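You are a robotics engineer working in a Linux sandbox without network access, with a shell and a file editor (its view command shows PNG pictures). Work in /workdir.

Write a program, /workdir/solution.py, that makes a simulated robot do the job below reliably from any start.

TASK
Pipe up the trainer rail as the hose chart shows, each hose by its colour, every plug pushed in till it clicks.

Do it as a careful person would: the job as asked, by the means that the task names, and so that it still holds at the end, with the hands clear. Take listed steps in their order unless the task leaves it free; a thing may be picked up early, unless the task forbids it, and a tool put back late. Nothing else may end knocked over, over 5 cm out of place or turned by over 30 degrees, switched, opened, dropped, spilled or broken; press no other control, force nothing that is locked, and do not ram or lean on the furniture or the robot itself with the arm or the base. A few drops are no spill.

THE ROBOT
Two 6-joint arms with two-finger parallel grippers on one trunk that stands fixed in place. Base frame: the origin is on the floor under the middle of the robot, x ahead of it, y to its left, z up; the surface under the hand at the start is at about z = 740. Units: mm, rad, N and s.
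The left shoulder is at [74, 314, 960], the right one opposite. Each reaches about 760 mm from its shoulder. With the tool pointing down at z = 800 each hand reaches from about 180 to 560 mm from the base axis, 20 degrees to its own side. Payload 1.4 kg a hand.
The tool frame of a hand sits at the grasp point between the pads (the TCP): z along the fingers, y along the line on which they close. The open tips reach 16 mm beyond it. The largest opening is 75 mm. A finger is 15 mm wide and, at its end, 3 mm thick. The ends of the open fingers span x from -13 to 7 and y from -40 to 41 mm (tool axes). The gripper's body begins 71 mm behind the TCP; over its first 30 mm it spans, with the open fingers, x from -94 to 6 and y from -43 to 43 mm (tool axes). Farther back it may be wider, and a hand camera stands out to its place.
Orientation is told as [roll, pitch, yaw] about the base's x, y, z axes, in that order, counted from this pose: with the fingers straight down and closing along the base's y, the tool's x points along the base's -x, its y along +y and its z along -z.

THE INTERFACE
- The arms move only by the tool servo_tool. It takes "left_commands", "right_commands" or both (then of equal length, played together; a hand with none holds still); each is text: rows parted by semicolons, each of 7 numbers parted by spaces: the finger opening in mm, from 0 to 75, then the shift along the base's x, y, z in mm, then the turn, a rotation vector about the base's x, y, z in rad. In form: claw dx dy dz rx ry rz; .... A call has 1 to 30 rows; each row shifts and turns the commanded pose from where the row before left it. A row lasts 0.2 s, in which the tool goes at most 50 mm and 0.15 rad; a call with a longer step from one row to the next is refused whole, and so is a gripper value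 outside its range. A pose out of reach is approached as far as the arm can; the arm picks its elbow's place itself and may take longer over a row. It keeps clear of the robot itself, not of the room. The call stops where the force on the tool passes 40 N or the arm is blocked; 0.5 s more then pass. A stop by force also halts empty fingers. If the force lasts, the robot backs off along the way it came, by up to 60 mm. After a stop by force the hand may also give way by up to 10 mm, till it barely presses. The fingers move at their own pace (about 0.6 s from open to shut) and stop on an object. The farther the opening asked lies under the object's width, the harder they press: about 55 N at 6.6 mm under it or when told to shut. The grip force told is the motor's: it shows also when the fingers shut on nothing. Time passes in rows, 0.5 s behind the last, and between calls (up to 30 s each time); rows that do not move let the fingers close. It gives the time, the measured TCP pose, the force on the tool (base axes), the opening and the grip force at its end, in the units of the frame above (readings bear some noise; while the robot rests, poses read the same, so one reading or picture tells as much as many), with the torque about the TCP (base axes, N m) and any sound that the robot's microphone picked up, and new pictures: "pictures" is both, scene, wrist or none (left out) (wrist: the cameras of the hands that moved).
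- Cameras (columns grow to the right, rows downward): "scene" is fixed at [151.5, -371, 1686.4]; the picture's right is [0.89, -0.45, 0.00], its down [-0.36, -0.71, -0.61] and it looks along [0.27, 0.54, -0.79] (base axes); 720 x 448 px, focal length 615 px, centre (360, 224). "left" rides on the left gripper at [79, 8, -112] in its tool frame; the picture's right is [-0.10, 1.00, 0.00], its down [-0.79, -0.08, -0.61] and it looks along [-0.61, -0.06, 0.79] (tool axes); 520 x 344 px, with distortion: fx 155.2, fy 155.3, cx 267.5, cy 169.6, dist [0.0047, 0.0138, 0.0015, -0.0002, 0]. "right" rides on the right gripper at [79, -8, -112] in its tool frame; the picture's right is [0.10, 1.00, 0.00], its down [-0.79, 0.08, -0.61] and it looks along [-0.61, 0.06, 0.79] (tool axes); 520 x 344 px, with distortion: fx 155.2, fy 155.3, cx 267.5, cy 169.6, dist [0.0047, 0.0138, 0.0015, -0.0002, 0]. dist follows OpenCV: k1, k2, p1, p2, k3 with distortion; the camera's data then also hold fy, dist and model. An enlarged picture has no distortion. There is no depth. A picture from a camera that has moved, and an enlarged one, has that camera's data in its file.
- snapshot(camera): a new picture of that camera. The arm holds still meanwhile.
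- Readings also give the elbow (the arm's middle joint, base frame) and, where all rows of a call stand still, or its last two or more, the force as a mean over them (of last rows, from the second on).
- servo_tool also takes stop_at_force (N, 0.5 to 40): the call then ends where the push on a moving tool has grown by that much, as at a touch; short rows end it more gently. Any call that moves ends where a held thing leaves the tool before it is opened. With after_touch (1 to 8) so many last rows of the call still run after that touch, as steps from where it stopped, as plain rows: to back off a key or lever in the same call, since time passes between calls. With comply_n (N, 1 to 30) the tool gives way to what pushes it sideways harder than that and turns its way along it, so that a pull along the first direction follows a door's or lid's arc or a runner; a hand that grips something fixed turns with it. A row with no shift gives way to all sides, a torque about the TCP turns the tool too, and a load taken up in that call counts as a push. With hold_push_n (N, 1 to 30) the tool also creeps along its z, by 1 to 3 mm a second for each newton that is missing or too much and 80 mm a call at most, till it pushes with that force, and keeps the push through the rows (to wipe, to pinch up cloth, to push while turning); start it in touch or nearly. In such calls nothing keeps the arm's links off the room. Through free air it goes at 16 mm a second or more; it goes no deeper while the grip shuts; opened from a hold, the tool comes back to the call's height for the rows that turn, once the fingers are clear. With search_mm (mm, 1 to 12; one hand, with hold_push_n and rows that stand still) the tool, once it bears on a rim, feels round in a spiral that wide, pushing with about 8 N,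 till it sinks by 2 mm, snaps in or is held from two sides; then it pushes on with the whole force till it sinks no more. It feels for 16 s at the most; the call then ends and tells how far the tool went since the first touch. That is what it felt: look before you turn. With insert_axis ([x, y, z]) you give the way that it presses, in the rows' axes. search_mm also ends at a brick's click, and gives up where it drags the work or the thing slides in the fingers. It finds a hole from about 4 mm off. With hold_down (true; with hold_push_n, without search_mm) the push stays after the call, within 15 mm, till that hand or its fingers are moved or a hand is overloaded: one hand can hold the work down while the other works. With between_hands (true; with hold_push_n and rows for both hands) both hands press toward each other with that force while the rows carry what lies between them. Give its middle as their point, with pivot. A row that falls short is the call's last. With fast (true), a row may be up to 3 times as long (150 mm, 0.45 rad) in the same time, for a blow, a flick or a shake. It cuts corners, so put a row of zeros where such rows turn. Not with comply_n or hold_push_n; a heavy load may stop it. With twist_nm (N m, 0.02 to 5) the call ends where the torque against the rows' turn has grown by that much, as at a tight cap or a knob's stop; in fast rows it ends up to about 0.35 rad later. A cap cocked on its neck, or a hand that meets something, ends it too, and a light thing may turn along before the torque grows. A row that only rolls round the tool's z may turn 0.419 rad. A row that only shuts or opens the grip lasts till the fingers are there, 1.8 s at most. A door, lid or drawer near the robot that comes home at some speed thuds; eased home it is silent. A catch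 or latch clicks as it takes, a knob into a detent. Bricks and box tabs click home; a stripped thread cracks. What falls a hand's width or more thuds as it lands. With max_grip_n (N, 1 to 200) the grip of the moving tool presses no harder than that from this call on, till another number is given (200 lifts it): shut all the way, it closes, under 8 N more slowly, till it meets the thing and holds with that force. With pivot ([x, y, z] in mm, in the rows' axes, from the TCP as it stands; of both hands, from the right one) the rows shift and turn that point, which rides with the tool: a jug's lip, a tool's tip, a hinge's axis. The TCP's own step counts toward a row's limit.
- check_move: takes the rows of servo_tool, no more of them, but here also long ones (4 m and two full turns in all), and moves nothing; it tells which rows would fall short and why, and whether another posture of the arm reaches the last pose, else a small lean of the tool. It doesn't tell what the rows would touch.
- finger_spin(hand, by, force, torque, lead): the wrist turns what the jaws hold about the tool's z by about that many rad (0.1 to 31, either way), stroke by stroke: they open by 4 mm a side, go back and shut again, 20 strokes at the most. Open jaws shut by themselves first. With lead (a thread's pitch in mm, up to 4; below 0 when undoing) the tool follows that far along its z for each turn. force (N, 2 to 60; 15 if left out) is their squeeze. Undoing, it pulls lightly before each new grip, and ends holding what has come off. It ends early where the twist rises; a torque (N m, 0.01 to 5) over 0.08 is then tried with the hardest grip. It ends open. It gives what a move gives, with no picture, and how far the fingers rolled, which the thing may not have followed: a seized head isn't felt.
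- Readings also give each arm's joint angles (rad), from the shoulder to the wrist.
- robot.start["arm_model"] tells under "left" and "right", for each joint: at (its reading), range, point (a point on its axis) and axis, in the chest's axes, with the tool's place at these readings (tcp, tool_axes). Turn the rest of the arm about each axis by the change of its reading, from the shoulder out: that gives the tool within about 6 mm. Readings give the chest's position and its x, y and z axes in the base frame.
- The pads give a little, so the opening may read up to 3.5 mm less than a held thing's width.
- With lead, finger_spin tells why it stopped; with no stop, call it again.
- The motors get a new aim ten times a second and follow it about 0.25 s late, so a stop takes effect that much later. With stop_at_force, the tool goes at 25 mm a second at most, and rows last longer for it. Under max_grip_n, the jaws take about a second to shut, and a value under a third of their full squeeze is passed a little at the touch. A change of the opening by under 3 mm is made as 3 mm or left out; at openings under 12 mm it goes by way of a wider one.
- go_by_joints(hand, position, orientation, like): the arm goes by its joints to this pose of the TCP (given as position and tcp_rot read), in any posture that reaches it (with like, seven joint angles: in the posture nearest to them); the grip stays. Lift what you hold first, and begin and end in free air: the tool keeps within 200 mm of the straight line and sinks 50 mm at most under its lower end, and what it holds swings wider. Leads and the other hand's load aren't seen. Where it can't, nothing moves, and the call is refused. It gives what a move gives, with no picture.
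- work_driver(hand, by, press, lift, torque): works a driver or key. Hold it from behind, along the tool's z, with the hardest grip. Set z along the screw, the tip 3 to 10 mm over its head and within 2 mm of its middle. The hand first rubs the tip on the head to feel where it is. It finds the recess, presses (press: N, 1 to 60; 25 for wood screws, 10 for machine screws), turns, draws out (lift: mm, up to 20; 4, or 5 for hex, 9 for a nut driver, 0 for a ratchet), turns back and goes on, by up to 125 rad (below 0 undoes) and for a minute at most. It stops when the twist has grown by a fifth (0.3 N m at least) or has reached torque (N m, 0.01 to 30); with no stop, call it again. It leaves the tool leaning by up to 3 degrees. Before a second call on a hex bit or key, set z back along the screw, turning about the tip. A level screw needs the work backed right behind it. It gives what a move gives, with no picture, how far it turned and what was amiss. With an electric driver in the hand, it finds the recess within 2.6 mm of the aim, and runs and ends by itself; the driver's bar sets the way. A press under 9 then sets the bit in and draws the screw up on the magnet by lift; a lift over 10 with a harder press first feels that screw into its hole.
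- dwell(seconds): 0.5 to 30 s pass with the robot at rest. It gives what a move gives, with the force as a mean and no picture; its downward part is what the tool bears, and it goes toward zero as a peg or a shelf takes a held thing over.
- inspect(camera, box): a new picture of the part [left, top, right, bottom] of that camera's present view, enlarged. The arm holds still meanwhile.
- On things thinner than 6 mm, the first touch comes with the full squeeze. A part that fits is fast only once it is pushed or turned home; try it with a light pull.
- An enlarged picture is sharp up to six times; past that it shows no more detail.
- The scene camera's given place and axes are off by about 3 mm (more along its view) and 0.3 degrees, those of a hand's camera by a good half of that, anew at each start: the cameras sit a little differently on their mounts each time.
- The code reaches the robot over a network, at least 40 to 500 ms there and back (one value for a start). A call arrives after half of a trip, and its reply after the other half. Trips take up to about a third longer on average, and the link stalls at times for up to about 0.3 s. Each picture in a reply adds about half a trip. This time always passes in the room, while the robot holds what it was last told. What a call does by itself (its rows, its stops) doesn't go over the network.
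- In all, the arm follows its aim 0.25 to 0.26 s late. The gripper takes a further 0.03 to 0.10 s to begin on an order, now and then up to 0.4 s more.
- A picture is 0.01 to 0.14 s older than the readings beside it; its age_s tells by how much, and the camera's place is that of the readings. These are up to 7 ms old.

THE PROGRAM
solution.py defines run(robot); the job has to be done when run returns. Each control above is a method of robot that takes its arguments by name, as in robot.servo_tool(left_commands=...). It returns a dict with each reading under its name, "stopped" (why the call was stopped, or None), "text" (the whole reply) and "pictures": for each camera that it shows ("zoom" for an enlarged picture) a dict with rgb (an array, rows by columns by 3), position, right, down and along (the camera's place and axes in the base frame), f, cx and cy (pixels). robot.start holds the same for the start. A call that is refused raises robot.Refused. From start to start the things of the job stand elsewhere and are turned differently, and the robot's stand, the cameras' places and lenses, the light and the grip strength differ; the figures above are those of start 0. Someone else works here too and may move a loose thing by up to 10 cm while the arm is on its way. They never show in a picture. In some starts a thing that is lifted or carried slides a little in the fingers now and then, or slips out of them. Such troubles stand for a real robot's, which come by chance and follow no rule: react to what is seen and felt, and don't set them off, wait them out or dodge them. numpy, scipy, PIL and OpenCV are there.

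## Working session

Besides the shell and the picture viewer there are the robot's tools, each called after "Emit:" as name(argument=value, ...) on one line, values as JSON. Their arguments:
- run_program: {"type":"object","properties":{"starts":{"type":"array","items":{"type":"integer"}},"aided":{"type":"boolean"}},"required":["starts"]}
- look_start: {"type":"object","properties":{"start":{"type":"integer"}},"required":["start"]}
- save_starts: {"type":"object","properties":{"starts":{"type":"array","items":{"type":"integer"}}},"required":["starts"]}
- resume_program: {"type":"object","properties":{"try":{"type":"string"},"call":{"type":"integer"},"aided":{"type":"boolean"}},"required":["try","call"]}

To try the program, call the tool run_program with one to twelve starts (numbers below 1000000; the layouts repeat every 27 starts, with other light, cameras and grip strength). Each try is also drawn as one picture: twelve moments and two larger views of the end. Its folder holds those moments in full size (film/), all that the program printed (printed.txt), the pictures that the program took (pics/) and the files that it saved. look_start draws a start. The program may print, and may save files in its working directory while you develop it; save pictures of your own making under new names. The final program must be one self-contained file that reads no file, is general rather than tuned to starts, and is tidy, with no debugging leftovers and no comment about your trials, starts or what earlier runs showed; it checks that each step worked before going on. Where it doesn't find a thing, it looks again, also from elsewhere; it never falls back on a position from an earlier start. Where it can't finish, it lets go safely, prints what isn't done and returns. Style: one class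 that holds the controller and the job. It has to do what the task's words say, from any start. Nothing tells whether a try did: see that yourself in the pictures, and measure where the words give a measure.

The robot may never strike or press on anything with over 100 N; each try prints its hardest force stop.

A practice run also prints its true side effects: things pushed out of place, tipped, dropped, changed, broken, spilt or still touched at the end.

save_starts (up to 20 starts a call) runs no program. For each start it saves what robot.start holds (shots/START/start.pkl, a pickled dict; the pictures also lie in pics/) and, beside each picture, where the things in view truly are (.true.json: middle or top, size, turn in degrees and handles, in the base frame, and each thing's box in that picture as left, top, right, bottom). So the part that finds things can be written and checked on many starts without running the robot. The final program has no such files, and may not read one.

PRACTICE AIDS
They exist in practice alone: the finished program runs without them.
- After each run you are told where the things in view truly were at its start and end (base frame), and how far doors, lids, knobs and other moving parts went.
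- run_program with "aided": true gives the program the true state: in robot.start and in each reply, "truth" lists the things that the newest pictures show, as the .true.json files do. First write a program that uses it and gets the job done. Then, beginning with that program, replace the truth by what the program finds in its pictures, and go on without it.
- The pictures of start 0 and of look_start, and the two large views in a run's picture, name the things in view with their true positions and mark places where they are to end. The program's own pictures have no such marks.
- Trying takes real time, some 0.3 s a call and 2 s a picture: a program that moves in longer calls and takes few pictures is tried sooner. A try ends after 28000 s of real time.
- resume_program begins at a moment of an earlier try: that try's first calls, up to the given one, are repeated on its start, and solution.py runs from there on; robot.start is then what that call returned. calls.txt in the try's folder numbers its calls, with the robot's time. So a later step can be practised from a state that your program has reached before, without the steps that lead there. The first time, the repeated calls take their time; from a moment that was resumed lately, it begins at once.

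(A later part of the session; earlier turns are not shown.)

Emit:
run_program(starts=[26,1,4,6])

```text
start 26: the program ran to its end; ended at 698 s after 480 calls; force stops 0; side effects: none; picture: runs/027_start26/film.png
truly, at the start (base frame, mm): red hose middle [415.0, 139.0, 744.0]; red hose plug middle [526.0, 156.0, 748.0], turned -113.0 degrees; red hose plug middle [481.0, 49.0, 748.0], turned -113.0 degrees; blue hose middle [458.0, 534.0, 744.0]; blue hose plug middle [569.0, 548.0, 748.0], turned -114.0 degrees; blue hose plug middle [521.0, 442.0, 748.0], turned -114.0 degrees; yellow hose middle [388.0, 300.0, 744.0]; yellow hose plug middle [488.0, 350.0, 748.0], turned -95.0 degrees; yellow hose plug middle [477.0, 234.0, 748.0], turned -95.0 degrees; green hose middle [398.0, -312.0, 744.0]; green hose plug middle [479.0, -236.0, 748.0], turned -78.0 degrees; green hose plug middle [503.0, -349.0, 748.0], turned -78.0 degrees; black hose middle [430.0, -122.0, 744.0]; black hose plug middle [526.0, -65.0, 748.0], turned -91.0 degrees; black hose plug middle [525.0, -181.0, 748.0], turned -91.0 degrees
truly, at the end (base frame, mm): red hose middle [437.0, 380.0, 765.0]; red hose plug middle [531.0, 430.0, 782.0], turned -90.0 degrees; red hose plug middle [531.0, 330.0, 782.0], turned -90.0 degrees; blue hose middle [438.0, 214.0, 768.0]; blue hose plug middle [531.0, 280.0, 782.0], turned -90.0 degrees; blue hose plug middle [531.0, 150.0, 782.0], turned -90.0 degrees; yellow hose middle [447.0, 130.0, 769.0]; yellow hose plug middle [531.0, 30.0, 782.0], turned -90.0 degrees; green hose middle [447.0, 0.0, 769.0]; green hose plug middle [531.0, 100.0, 782.0], turned -90.0 degrees; green hose plug middle [531.0, -100.0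, 782.0], turned -90.0 degrees; black hose middle [447.0, -120.0, 767.0]; black hose plug middle [531.0, -20.0, 782.0], turned -90.0 degrees; black hose plug middle [531.0, -220.0, 782.0], turned -90.0 degrees
[480 698s] filled 10 setbacks 0 shifts 3 sounds snapsnapsnapsnapsnapsnapsnapsnapsnapsnap cpu 29

start 1: the program ran to its end; ended at 530 s after 448 calls; force stops 0; side effects: none; picture: runs/027_start1/film.png
truly, at the start (base frame, mm): red hose middle [401.0, -14.0, 744.0]; red hose plug middle [494.0, 47.0, 748.0], turned -88.0 degrees; red hose plug middle [498.0, -68.0, 748.0], turned -88.0 degrees; blue hose middle [293.0, 342.0, 742.0]; blue hose plug middle [402.0, 366.0, 748.0], turned -109.0 degrees; blue hose plug middle [364.0, 256.0, 748.0], turned -109.0 degrees; yellow hose middle [381.0, 194.0, 744.0]; yellow hose plug middle [495.0, 220.0, 748.0], turned -113.0 degrees; yellow hose plug middle [450.0, 113.0, 748.0], turned -113.0 degrees; green hose middle [315.0, -360.0, 744.0]; green hose plug middle [378.0, -268.0, 748.0], turned -66.0 degrees; green hose plug middle [425.0, -374.0, 748.0], turned -66.0 degrees; black hose middle [344.0, -123.0, 745.0]; black hose plug middle [408.0, -32.0, 748.0], turned -67.0 degrees; black hose plug middle [455.0, -138.0, 748.0], turned -67.0 degrees
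truly, at the end (base frame, mm): red hose middle [437.0, 280.0, 765.0]; red hose plug middle [531.0, 330.0, 782.0], turned -90.0 degrees; red hose plug middle [531.0, 230.0, 782.0], turned -90.0 degrees; blue hose middle [438.0, 114.0, 767.0]; blue hose plug middle [531.0, 180.0, 782.0], turned -90.0 degrees; blue hose plug middle [531.0, 50.0, 782.0], turned -90.0 degrees; yellow hose middle [448.0, 24.0, 767.0]; yellow hose plug middle [531.0, 130.0, 782.0], turned -90.0 degrees; yellow hose plug middle [531.0, -70.0, 782.0], turned -90.0 degrees; green hose middle [447.0, -100.0, 769.0]; green hose plug middle [531.0, 0.0, 782.0], turned -90.0 degrees; green hose plug middle [531.0, -200.0, 782.0], turned -90.0 degrees; black hose middle [446.0, -220.0, 771.0]; black hose plug middle [531.0, -120.0, 782.0], turned -90.0 degrees; black hose plug middle [531.0, -320.0, 782.0], turned -90.0 degrees
[448 530s] filled 10 setbacks 0 shifts 2 sounds snapsnapsnapsnapsnapsnapsnapsnapsnapsnap cpu 29

start 4: the program ran to its end; ended at 535 s after 468 calls; force stops 0; side effects: none; picture: runs/027_start4/film.png
truly, at the start (base frame, mm): red hose middle [364.0, 77.0, 744.0]; red hose plug middle [440.0, 159.0, 748.0], turned -74.0 degrees; red hose plug middle [472.0, 47.0, 748.0], turned -74.0 degrees; blue hose middle [348.0, 461.0, 744.0]; blue hose plug middle [458.0, 476.0, 748.0], turned -113.0 degrees; blue hose plug middle [412.0, 370.0, 748.0], turned -113.0 degrees; yellow hose middle [325.0, 254.0, 744.0]; yellow hose plug middle [420.0, 312.0, 748.0], turned -90.0 degrees; yellow hose plug middle [420.0, 196.0, 748.0], turned -90.0 degrees; green hose middle [419.0, -154.0, 744.0]; green hose plug middle [497.0, -74.0, 748.0],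 turned -76.0 degrees; green hose plug middle [526.0, -187.0, 748.0], turned -75.0 degrees; black hose middle [371.0, -103.0, 746.0]; black hose plug middle [447.0, -21.0, 748.0], turned -73.0 degrees; black hose plug middle [478.0, -132.0, 748.0], turned -74.0 degrees
truly, at the end (base frame, mm): red hose middle [436.0, 380.0, 772.0]; red hose plug middle [531.0, 330.0, 782.0], turned 90.0 degrees; red hose plug middle [531.0, 430.0, 782.0], turned 90.0 degrees; blue hose middle [438.0, 214.0, 767.0]; blue hose plug middle [531.0, 280.0, 782.0], turned -90.0 degrees; blue hose plug middle [531.0, 150.0, 782.0], turned -90.0 degrees; yellow hose middle [448.0, 130.0, 766.0]; yellow hose plug middle [531.0, 230.0, 782.0], turned -90.0 degrees; yellow hose plug middle [531.0, 30.0, 782.0], turned -90.0 degrees; green hose middle [447.0, 0.0, 768.0]; green hose plug middle [531.0, 100.0, 782.0], turned -90.0 degrees; green hose plug middle [531.0, -100.0, 782.0], turned -90.0 degrees; black hose middle [446.0, -120.0, 770.0]; black hose plug middle [531.0, -20.0, 782.0], turned -90.0 degrees; black hose plug middle [531.0, -220.0, 781.0], turned -90.0 degrees
[468 535s] filled 10 setbacks 0 shifts 2 sounds snapsnapsnapsnapsnapsnapsnapsnapsnapsnap cpu 29

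start 6: the program ran to its end; ended at 673 s after 498 calls; force stops 0; side effects: none; picture: runs/027_start6/film.png
truly, at the start (base frame, mm): red hose middle [411.0, 14.0, 744.0]; red hose plug middle [522.0, 53.0, 748.0], turned -106.0 degrees; red hose plug middle [489.0, -58.0, 748.0], turned -106.0 degrees; blue hose middle [322.0, 375.0, 746.0]; blue hose plug middle [375.0, 479.0, 748.0], turned -55.0 degrees; blue hose plug middle [432.0, 370.0, 748.0], turned -60.0 degrees; yellow hose middle [418.0, 351.0, 744.0]; yellow hose plug middle [528.0, 357.0, 748.0], turned -118.0 degrees; yellow hose plug middle [475.0, 254.0, 748.0], turned -118.0 degrees; green hose middle [384.0, -310.0, 744.0]; green hose plug middle [456.0, -225.0, 748.0], turned -71.0 degrees; green hose plug middle [493.0, -335.0, 748.0], turned -71.0 degrees; black hose middle [301.0, 22.0, 743.0]; black hose plug middle [403.0, 69.0, 748.0], turned -96.0 degrees; black hose plug middle [390.0, -46.0, 748.0], turned -96.0 degrees
truly, at the end (base frame, mm): red hose middle [437.0, 369.0, 766.0]; red hose plug middle [531.0, 430.0, 782.0], turned -91.0 degrees; red hose plug middle [531.0, 330.0, 782.0], turned -90.0 degrees; blue hose middle [438.0, 214.0, 769.0]; blue hose plug middle [531.0, 280.0, 782.0], turned -90.0 degrees; blue hose plug middle [531.0, 150.0, 782.0], turned -90.0 degrees; yellow hose middle [447.0, 130.0, 770.0]; yellow hose plug middle [531.0, 230.0, 782.0], turned -90.0 degrees; yellow hose plug middle [531.0, 30.0, 782.0], turned -90.0 degrees; green hose middle [447.0, -1.0, 769.0]; green hose plug middle [531.0, 100.0, 782.0], turned -90.0 degrees; green hose plug middle [531.0, -100.0, 782.0], turned -90.0 degrees; black hose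 middle [447.0, -120.0, 767.0]; black hose plug middle [531.0, -20.0, 782.0], turned -89.0 degrees; black hose plug middle [531.0, -220.0, 782.0], turned -90.0 degrees
[498 672s] filled 10 setbacks 0 shifts 3 sounds snapsnapsnapsnapsnapsnapsnapsnapsnapsnap cpu 36
```

```bash
cd /workdir; wc dev/sol.py; sed -n 1,420p dev/sol.py
```

```text
 1378  9223 73314 dev/sol.py
"""Pipe up the trainer rail as its hose chart shows.

Everything is reckoned in the rail's frame: the origin lies on the table under the mouth of the
supply port, X points into the ports, Y to the left and Z up. Lengths are in mm, angles in rad.
A plug's frame sits in the middle of its coloured body, with X toward its tip.
"""
import heapq
import itertools

import cv2
import numpy as np
from scipy.spatial.transform import Rotation

X, Y, Z = np.eye(3)
DOWN = np.diag([-1.0, 1.0, -1.0])
HANDS = ("left", "right")
JOINTS = [0, 1, 3, 4, 5, 6]
STIFFNESS = np.array([80.0, 80, 80, 10, 10, 10])
JOINT_MARGIN = np.array([0.1, 0.1, 0.4, 0.08, 0.35, 0.08])

# The hose chart, from left to right: port, its place along the rail, colour of its hose.
CHART = (("supply OUT", 0, "red"), ("valve P", -100, "red"), ("valve A", -150, "blue"),
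         ("valve B", -200, "yellow"), ("throttle 1 IN", -280, "blue"), ("throttle 1 OUT", -330, "green"),
         ("throttle 2 IN", -400, "yellow"), ("throttle 2 OUT", -450, "black"),
         ("cylinder REAR", -530, "green"), ("cylinder FRONT", -650, "black"))
COLOURS = ("red", "blue", "yellow", "green", "black")
TABLE_Z, TABLE_EDGE, TABLE_ENDS, PORT_Z = 740.0, -243.0, (-915.0, 265.0), 42.0
PORTS = np.array([[0.0, y, PORT_Z] for _, y, _ in CHART])
ZONES = {colour: sorted(y for _, y, wanted in CHART if wanted == colour) for colour in COLOURS}

# The part of the table on which hoses may lie, mapped by the millimetre, and the places from which it is seen.
MAP_X, MAP_Y = np.mgrid[45:-260:-1.0, 255:-905:-1.0]
BARE, UNSEEN = -1, -2
STATIONS = np.linspace(175, -840, 8)
VIEWPOINTS = ((-185, 0, 165, 0.15), (-160, 45, 150, 0.1), (-200, -45, 130, 0.2))

PLUG_RADIUS, PLUG_TIP, PLUG_TAIL = 7.6, 32.0, 20.0
HOSE_LENGTH, STEP = 312.0, 5.0
ENTERED, LATCHED, TIGHT, HOME = 4.0, 11.5, 13.7, 15.0
CARRY_Z, SAFE_Z, HOVER, SNAG = 68.0, 115.0, 45.0, 18.0
OPEN, AJAR, SHUT = 75.0, 27.0, 0.0
TRUNK_RADIUS, STAND_FRONT, STAND_TOP = 130.0, 176.0, 864.0

# How far the hand may lean forward when it fits a plug, when it only shifts one, and when it takes a hose.
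PITCHES = (0.5, 0.62, 0.38, 0.72)
SHIFT_PITCHES = PITCHES + (0.2, -0.12)
HOSE_PITCHES = (0.15, 0.45, -0.12)

# The pushes tried in turn: force into the port, force upward, and how far the plug is swayed round its axis.
PUSHES = ((21, -4, 0), (21, -4, 0.04), (22, -2, 0.08), (23, -5, 0.05), (23, 0, 0.11), (24, -3, 0.03))
NOSE_DOWN = 0.02
EASY, MAX_PECKS, MAX_JOBS = 30.0, 18, 45

# Poses of the left hand (x, y, z in the base frame, yaw, pitch) from which it learns its errors.
CALIBRATION = ((330, 150, 950, 0, 0.5), (360, 60, 900, -0.4, 0.35), (370, 330, 880, -0.5, 0.5),
               (380, 150, 860, 0.4, 0.6), (340, 100, 900, 0, 0.4), (350, 230, 920, -0.3, 0.5), (320, 50, 870, 0.2, 0.5))

# What is unknown of an arm, as standard deviations: joint offsets, tilt and shift of its foot,
# sag under gravity, shift and turn of its camera, and the play that changes from move to move.
ARM_SD = np.r_[[0.03] * 6, [0.012] * 2, [1.0] * 3, [0.002, 0.002, 0.008, 0.008], [1.5] * 3, [0.003] * 3, [0.003] * 6]
PLAY = slice(21, 27)


# ---------------------------------------------------------------- geometry

def turn(vector):
    return cv2.Rodrigues(np.asarray(vector, float))[0]


def pose(rotation=np.eye(3), position=(0, 0, 0)):
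    out = np.eye(4)
    out[:3, :3], out[:3, 3] = rotation, position
    return out


def about(vector, point):
    rotation = turn(vector)
    return pose(rotation, point - rotation @ point)


def apply(frame, points):
    return np.asarray(points, float) @ frame[:3, :3].T + frame[:3, 3]


def shifted(frame, offset):
    return pose(position=offset) @ frame


def gap_between(a, b):
    """The shift and the turn that take frame a to frame b."""
    return np.r_[b[:3, 3] - a[:3, 3], Rotation.from_matrix(b[:3, :3] @ a[:3, :3].T).as_rotvec()]


def stepped(frame, step):
    return pose(turn(step[3:]) @ frame[:3, :3], frame[:3, 3] + step[:3])


def unit(vector):
    return vector / np.maximum(np.linalg.norm(vector, axis=-1, keepdims=True), 1e-9)


def squared_up(axes):
    """The rotation nearest to these three rounded axes."""
    u, _, vt = np.linalg.svd(np.array(axes, float).T)
    return u @ vt


def heading(frame):
    return np.arctan2(frame[1, 0], frame[0, 0])


def cheapest(jobs):
    return sorted(jobs, key=lambda job: job["cost"])


def lying(x, y, yaw):
    return pose(turn(Z * yaw), (x, y, PLUG_RADIUS))


def in_port(port, depth_in, aside=(0, 0)):
    """The frame of a plug whose tip is that deep in a port."""
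    return pose(position=PORTS[port] + (depth_in - PLUG_TIP, *aside))


def hand_turn(yaw, pitch):
    """A hand that points down, leans forward by pitch and faces along yaw."""
    return turn(Z * yaw) @ turn(-Y * pitch) @ DOWN


def grasp_pose(plug, pitch, along=0.0, backward=False):
    """The hand with its pads on the sides of a plug and its fingertips level with the plug's underside."""
    yaw = heading(plug) + np.pi * backward
    ahead, below = np.cos(pitch) + 11 * np.sin(pitch), 16 * np.cos(pitch) + 5 * abs(np.sin(pitch)) - PLUG_RADIUS
    return pose(hand_turn(yaw, pitch), apply(plug, X * along) + turn(Z * yaw) @ (-ahead, 0, below))


def carry_path(start, end, draw_back):
    """A plug's way: low out from under what covers it and away from the rail, then up, across and down."""
    free = shifted(start, 6 * Z - draw_back * start[:3, 0])
    free = shifted(free, X * min(0, -65 - free[0, 3]))
    lifted, over = (shifted(frame, Z * (CARRY_Z - frame[2, 3])) for frame in (free, shifted(end, X * min(0, -70 - end[0, 3]))))
    across = gap_between(lifted, over)
    count = 1 + int(np.linalg.norm(across[:3]) / 120)
    return [[free, lifted], *([stepped(lifted, across * (k + 1) / count)] for k in range(count)), [end]]


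def flight_path(grasp, toward, y, yaw, hang, shoulder):
    """A hand's way with a hose held by its middle: up till it hangs free, across to y, and down so that it lies in a U."""
    def stand(x, y, z, yaw):
        outward = unit(np.array([x, y, 0]) - shoulder * [1, 1, 0])
        return pose(turn(np.cross(outward, Z) * 0.0022 * z) @ hand_turn(yaw, 0), (x, y, z))

    (x0, y0), yaw0, top = grasp[:2, 3], heading(grasp @ pose(DOWN)), hang + 45
    y1, yaw1 = y0 + 90 * toward[1], np.clip(yaw0, -1.3, 1.3)
    rise = [shifted(grasp, 30 * Z), stand(min(x0 + 50 * toward[0], -110), y0 + 50 * toward[1], 0.55 * top, yaw0)]
    flight = [stand(-125, (y1 + y) / 2, top, (yaw1 + yaw) / 2), stand(-110, y, top, yaw)]
    descent = [stand(-65 - 165 * np.sin(angle), y, 22 + hang * np.cos(angle), yaw) for angle in np.linspace(0, np.pi / 2, 6)]
    return [rise, [stand(-120, y1, top, yaw1)], flight, descent]


def on_table(points):
    """Whether these points lie over the mapped table and not over the rail."""
    x, y = points[..., 0], points[..., 1]
    return ((x > MAP_X.min()) & (x < np.where((y > 75) | (y < -745), MAP_X.max(), -5))
            & (y > MAP_Y.min()) & (y < MAP_Y.max()))


def on_map(litter, points):
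    cells = np.round([MAP_X[0, 0], MAP_Y[0, 0]] - points[..., :2]).astype(int)
    return litter[tuple(np.moveaxis(np.clip(cells, 0, np.array(MAP_X.shape) - 1), -1, 0))]


def shadow_of(port, place):
    """How much a plug in this port and its hose would be in the way of a plug lying at this place."""
    aside = abs(place[1] - PORTS[port, 1])
    return float(np.interp(place[0], (-135, -70), (0, 1)) * np.interp(aside, (24, 36), (1, 0)))


def finger_points(opening, side):
    """Points all over one finger, in the tool's frame."""
    points = []
    for z in np.linspace(16, -62, 14):
        front = np.interp(z, (-62, -56, -32, 16), (-90, -90, -45, -6))
        thick = np.interp(z, (-58, 0, 16), (28, 7, 3))
        for x in np.linspace(5, front, 2 + int((5 - front) / 9)):
            points += [(x, side * opening / 2, z), (x, side * (opening / 2 + thick), z)]
    return np.array(points)


CAMERA_CORNERS = np.array(list(itertools.product((70, 102), (-22, 0, 22), (-138, -106))), float)


# ---------------------------------------------------------------- pictures

def project(view, points):
    local = (np.asarray(points, float) - view["pose"][:3, 3]) @ view["pose"][:3, :3]
    return local[..., :2] / np.maximum(local[..., 2:], 1.0) * view["f"] + view["centre"]


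def depth(view, points):
    return (np.asarray(points, float) - view["pose"][:3, 3]) @ view["pose"][:3, 2]


def on_level(view, pixels, z):
    """Where the rays through these pixels meet the level z."""
    rays = np.c_[(pixels - view["centre"]) / view["f"], np.ones(len(pixels))] @ view["pose"][:3, :3].T
    return view["pose"][:3, 3] + rays * (z - view["pose"][2, 3]) / np.minimum(rays[:, 2:], -1e-3)


def sample(image, pixels):
    grid = (pixels.reshape(len(pixels), -1, 2) - 0.5).astype(np.float32)
    values = cv2.remap(image, grid[..., 0], grid[..., 1], cv2.INTER_LINEAR)
    return values.reshape(pixels.shape[:-1] + image.shape[2:])


def in_picture(view, pixels, margin=4):
    return (pixels > margin).all(-1) & (pixels < np.array(view["rgb"].shape[1::-1]) - margin).all(-1)


def paint_out(view, points):
    """Mark the outline of these points as hiding what lies behind it."""
    hull = cv2.convexHull(np.clip(project(view, points), -5000, 5000).astype(np.float32))
    cv2.fillConvexPoly(view["hidden"], np.round(hull).astype(np.int32), 1.0)


def strongest(strength, offsets, span):
    """For each probe across an edge: the index of its best peak, and that peak's place."""
    best = np.clip((strength * np.exp(-0.5 * (offsets / span) ** 2)).argmax(1), 1, len(offsets) - 2)
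    before, peak, after = (strength[np.arange(len(best)), best + k] for k in (-1, 0, 1))
    fine = np.clip(0.5 * (before - after) / np.minimum(before - 2 * peak + after, -1e-6), -1, 1)
    return best, offsets[best] + 0.5 * fine, (peak >= before) & (peak >= after)


def edge_slopes(view, points, across):
    """Pixels by which each point moves across its edge, for a mm along each axis."""
    local = (points - view["pose"][:3, 3]) @ view["pose"][:3, :3]
    slope = np.c_[across, -(across * local[:, :2]).sum(1) / local[:, 2]] / local[:, 2:]
    return view["f"] * slope @ view["pose"][:3, :3].T


# ---------------------------------------------------------------- the rail in a picture

def rail_edges():
    """Points on the rail's light-to-dark edges (holes, labels, feet), the way to the dark side, and the edges' run."""
    points, normals, tangents = [], [], []

    def line(a, b, normal, step):
        a, b = np.array(a, float), np.array(b, float)
        count = max(2, int(np.linalg.norm(b - a) / step))
        for s in (np.arange(count) + 0.5) / count:
            points.append(a + s * (b - a))
            normals.append(normal)
            tangents.append(unit(b - a))

    for y in PORTS[:, 1]:
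        for angle in np.arange(18) * np.pi / 9:
            out = np.array([0, np.cos(angle), np.sin(angle)])
            points.append(Y * y + 4.07 * out)
            normals.append(-out)
            tangents.append(np.cross(X, out))
        for s in (1, -1):
            line([14.25, y - 15, 21.9 + 6.6 * s], [14.25, y + 15, 21.9 + 6.6 * s], Z * s, 4)
            line([14.25, y + 17.1 * s, 17], [14.25, y + 17.1 * s, 27], Y * s, 2.5)
    for y, half in ((0, 30.1), (-150, 45.1), (-305, 42.1), (-425, 42.1)):
        for s in (1, -1):
            line([28.7 + 8.1 * s, y - half + 2, 33.15], [28.7 + 8.1 * s, y + half - 2, 33.15], X * s, 6)
            line([22.5, y + half * s, 33.15], [34.5, y + half * s, 33.15], Y * s, 3)
    for y, half in ((0, 30), (-150, 74), (-305, 43), (-425, 43), (-530, 17), (-650, 17)):
        line([15.7, y - half, -26.85], [15.7, y + half, -26.85], Z, 6)
    return np.array(points) + Z * PORT_Z, np.array(normals), np.array(tangents)


EDGE_POINTS, EDGE_NORMALS, EDGE_TANGENTS = rail_edges()


def match_edges(view, reach):
    """Rail edges in view: their points, the pixels where they are seen, and the way across them."""
    pixels, far = project(view, EDGE_POINTS), depth(view, EDGE_POINTS)
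    seen = (far > 30) & (far < 600) & in_picture(view, pixels, 6) & (sample(view["hidden"], pixels) == 0)
    if not seen.any():
        return np.zeros((0, 3)), np.zeros((0, 2)), np.zeros((0, 2))
    points, pixels = EDGE_POINTS[seen], pixels[seen]
    along = unit(project(view, points + EDGE_TANGENTS[seen]) - pixels)
    across = along[:, ::-1] * [-1, 1]
    across *= np.sign(((project(view, points + EDGE_NORMALS[seen]) - pixels) * across).sum(1))[:, None]
    span = reach * view["f"] / np.median(far[seen]) + 1.5
    offsets = np.arange(-span, span + 0.01, 0.5)
    probes = pixels[:, None] + offsets[None, :, None] * across[:, None]
    level = sum(sample(view["grey"], probes + s * along[:, None]) for s in (-1, 0, 1)) / 3
    fall = level[:, :-4] - level[:, 4:]
    best, shift, peaked = strongest(fall, offsets[2:-2], span)
    rows = np.arange(len(best))
    good = peaked & (fall[rows, best] > 10) & (level[rows, best] > 55)
    return points[good], (pixels + shift[:, None] * across)[good], across[good]


def find_rings(view):
    """Pixels that look like a port: a dark hole in a light ring."""
    ys, zs = np.meshgrid(np.arange(250.0, -900, -1), np.arange(130.0, -40, -1))
    plane = np.stack([0 * ys, ys, zs], -1)
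    flat = sample(view["grey"], project(view, plane))
    radius = np.hypot(*np.mgrid[-7:8, -7:8])
    match = cv2.matchTemplate(flat, np.clip(radius - 3.5, 0, 1).astype(np.float32), cv2.TM_CCOEFF_NORMED,
                              mask=(radius < 7.3).astype(np.float32))
    match = np.nan_to_num(match, posinf=0, neginf=0)
    contrast = (cv2.dilate(flat, np.ones((11, 11))) - cv2.erode(flat, np.ones((5, 5))))[7:-7, 7:-7]
    match[(contrast < 45) | (match > 1)] = 0
    return project(view, plane[7:-7, 7:-7][(match > 0.75) & (match == cv2.dilate(match, np.ones((9, 9))))])


def match_rings(view, _reach):
    rings = view["rings"]
    points = PORTS[np.linalg.norm(rings[:, None] - project(view, PORTS), axis=2).argmin(1)]
    return np.repeat(points, 2, 0), np.repeat(rings, 2, 0), np.tile(np.eye(2), (len(rings), 1))


def fit_camera(views, start, match, spread, rounds):
    """Move the views' common camera till the matched rail points fall on their pixels."""
    camera, weight = start, np.linalg.inv(spread)
    for reach in rounds:
        matches = [match(dict(view, pose=camera), reach) for view in views]
        for _ in range(4):
            rows, misses = [], []
            for view, (points, pixels, across) in zip(views, matches):
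                view = dict(view, pose=camera)
                slope = edge_slopes(view, points, across)
                rows.append(np.c_[-slope, np.cross(slope, points - camera[:3, 3])])
                misses.append(((pixels - project(view, points)) * across).sum(1))
            rows, misses = np.vstack(rows), np.concatenate(misses)
            trust = ((1 + (misses / (0.7 * reach)) ** 2) * (0.5 + 0.3 * reach)) ** -2
            information = rows.T @ (rows * trust[:, None])
            pull = rows.T @ (trust * misses) - weight @ gap_between(start, camera)
            camera = stepped(camera, np.linalg.solve(information + weight, pull))
    return camera, information, misses


def guess_camera(views, spread):
    """Camera poses under which the rings in view are ports, the likeliest first."""
    start, scored = views[0]["pose"], []
    views = [dict(view, rings=find_rings(view)) for view in views]
    spots = np.vstack([on_level(view, view["rings"], PORT_Z) for view in views])
    for spot in spots[np.argsort(np.linalg.norm(spots - [0, start[1, 3], PORT_Z], axis=1))[:3]]:
        for port in PORTS[np.abs(PORTS[:, 1] - spot[1]) < 3 * np.sqrt(spread[1, 1]) + 40]:
            camera, _, misses = fit_camera(views, shifted(start, port - spot), match_rings, spread, (16, 8, 4, 2))
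            scored.append(((np.hypot(*misses.reshape(-1, 2).T) < 2).sum(), camera))
    return [camera for count, camera in sorted(scored, key=lambda entry: -entry[0])[:4] if count >= 3]


# ---------------------------------------------------------------- plugs in a picture

def turned_part(sides, *sections):
    """Corners of a prism round the X axis, from (x, half width) pairs."""
    angles = (np.arange(sides) + 0.5) * 2 * np.pi / sides
    ring = np.stack([0 * angles, np.cos(angles), np.sin(angles)], 1) / np.cos(np.pi / sides)
    return np.vstack([X * x + half * ring for x, half in sections])


# Ferrule, body, nut and stem; only the body has the hose's colour.
PLUG_PARTS = ((turned_part(20, (-20, 4.2), (-12, 5.2)), False),
              (turned_part(8, (-12, 6.5), (-10, PLUG_RADIUS), (12, PLUG_RADIUS)), True),
              (turned_part(8, (12, PLUG_RADIUS), (17, PLUG_RADIUS)), False),
              (turned_part(20, (17, 3.5), (30.7, 3.5), (PLUG_TIP, 2.4)), False))

# Spots on and round a lying plug: on its body, on its metal nose, beside it, on its ferrule, on its hose.
PLUG_SPOTS = ([(x, y, 7.6 - 0.4 * abs(y)) for x in (-8, -4, 0, 4, 8) for y in (-5, 0, 5)],
              [(16, 0, 7.6), (16, -4, 6), (16, 4, 6), (22, 0, 3.5), (27, 0, 2)],
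              [(x, y, 0) for x in (-6, 0, 6) for y in (-13, 13)],
              [(-16, 0, 4.7)],
              [(-24, 0, 2), (-28, 0, 1), (-32, 0, 0)])


def tint(view, colour):
    """How well each pixel has a hose's colour, from 0 to 1, with the table top as the white balance."""
    if colour not in view["tints"]:
        light = np.log((view["soft"] + 8) / (view["table"] + 8))
        red, blue = light[..., 0] - light[..., 1], light[..., 2] - light[..., 1]
        dark = 1.5 * np.clip(blue, 0, 0.3) - light[..., :2].max(-1)
        margins = {"red": lambda: (red - 0.42) / 0.15,
                   "green": lambda: np.minimum((-red - 0.4) / 0.12, (0.3 - blue) / 0.15),
                   "blue": lambda: (blue - 0.5) / 0.12,
                   "yellow": lambda: np.minimum((-blue - 0.45) / 0.12, (0.35 - np.abs(red)) / 0.1),
                   "black": lambda: np.minimum((dark - 0.86) / 0.13, (0.42 - np.hypot(red, blue)) / 0.08)}
        view["tints"][colour] = (0.5 + 0.5 * np.tanh(margins[colour]())).astype(np.float32)
    return view["tints"][colour]


def table_colour(view):
    """The colour of the bare table in this view; None if too little of it shows."""
    points = np.stack([MAP_X, MAP_Y, 0 * MAP_X], -1)[::4, ::4].reshape(-1, 3)
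    pixels = project(view, points[on_table(points) & (points[:, 0] > -235) & (depth(view, points) > 30)])
    pixels = pixels[in_picture(view, pixels)]
    if len(pixels) < 60:
        return None
    colours = sample(view["soft"], pixels)
    level = colours.min(1)
    return np.median(colours[level >= np.percentile(level, 45)], 0)


def hose_map(view, points):
    """For each point of a grid on the table, the index of the colour that lies on it, or BARE or UNSEEN."""
    pixels = project(view, points)
    tints = np.array([cv2.morphologyEx(sample(tint(view, colour), pixels), cv2.MORPH_OPEN, np.ones((3, 3)))
                      for colour in COLOURS])
    seen = (sample(view["hidden"], pixels) == 0) & in_picture(view, pixels) & on_table(points)
    return np.where(seen & (points[..., 0] > TABLE_EDGE), np.where(tints.max(0) > 0.5, tints.argmax(0), BARE), UNSEEN)


def likeness(view, colour, rotations, places):
    """How much the picture looks like a plug, from 0 to 1, for each pair of rotation and place."""
    plain = tint(view, colour)
    width = 1 + 2 * int(2 * view["f"] / max(np.median(depth(view, places)), 50))
    shares = []
    for spots, image in zip(PLUG_SPOTS, [plain] * 4 + [cv2.dilate(plain, np.ones((width, width)))]):
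        points = np.einsum("rij,sj->rsi", rotations, np.array(spots, float))[:, None] + places[None, :, None]
        shares.append(sample(image, project(view, points)).mean(-1))
    body, nose, beside, ferrule, hose = shares
    return body * (1 - nose) * (1 - 0.6 * beside) * (1 - 0.3 * ferrule) * (0.5 + 0.5 * hose)


def find_plugs(view, colour):
```

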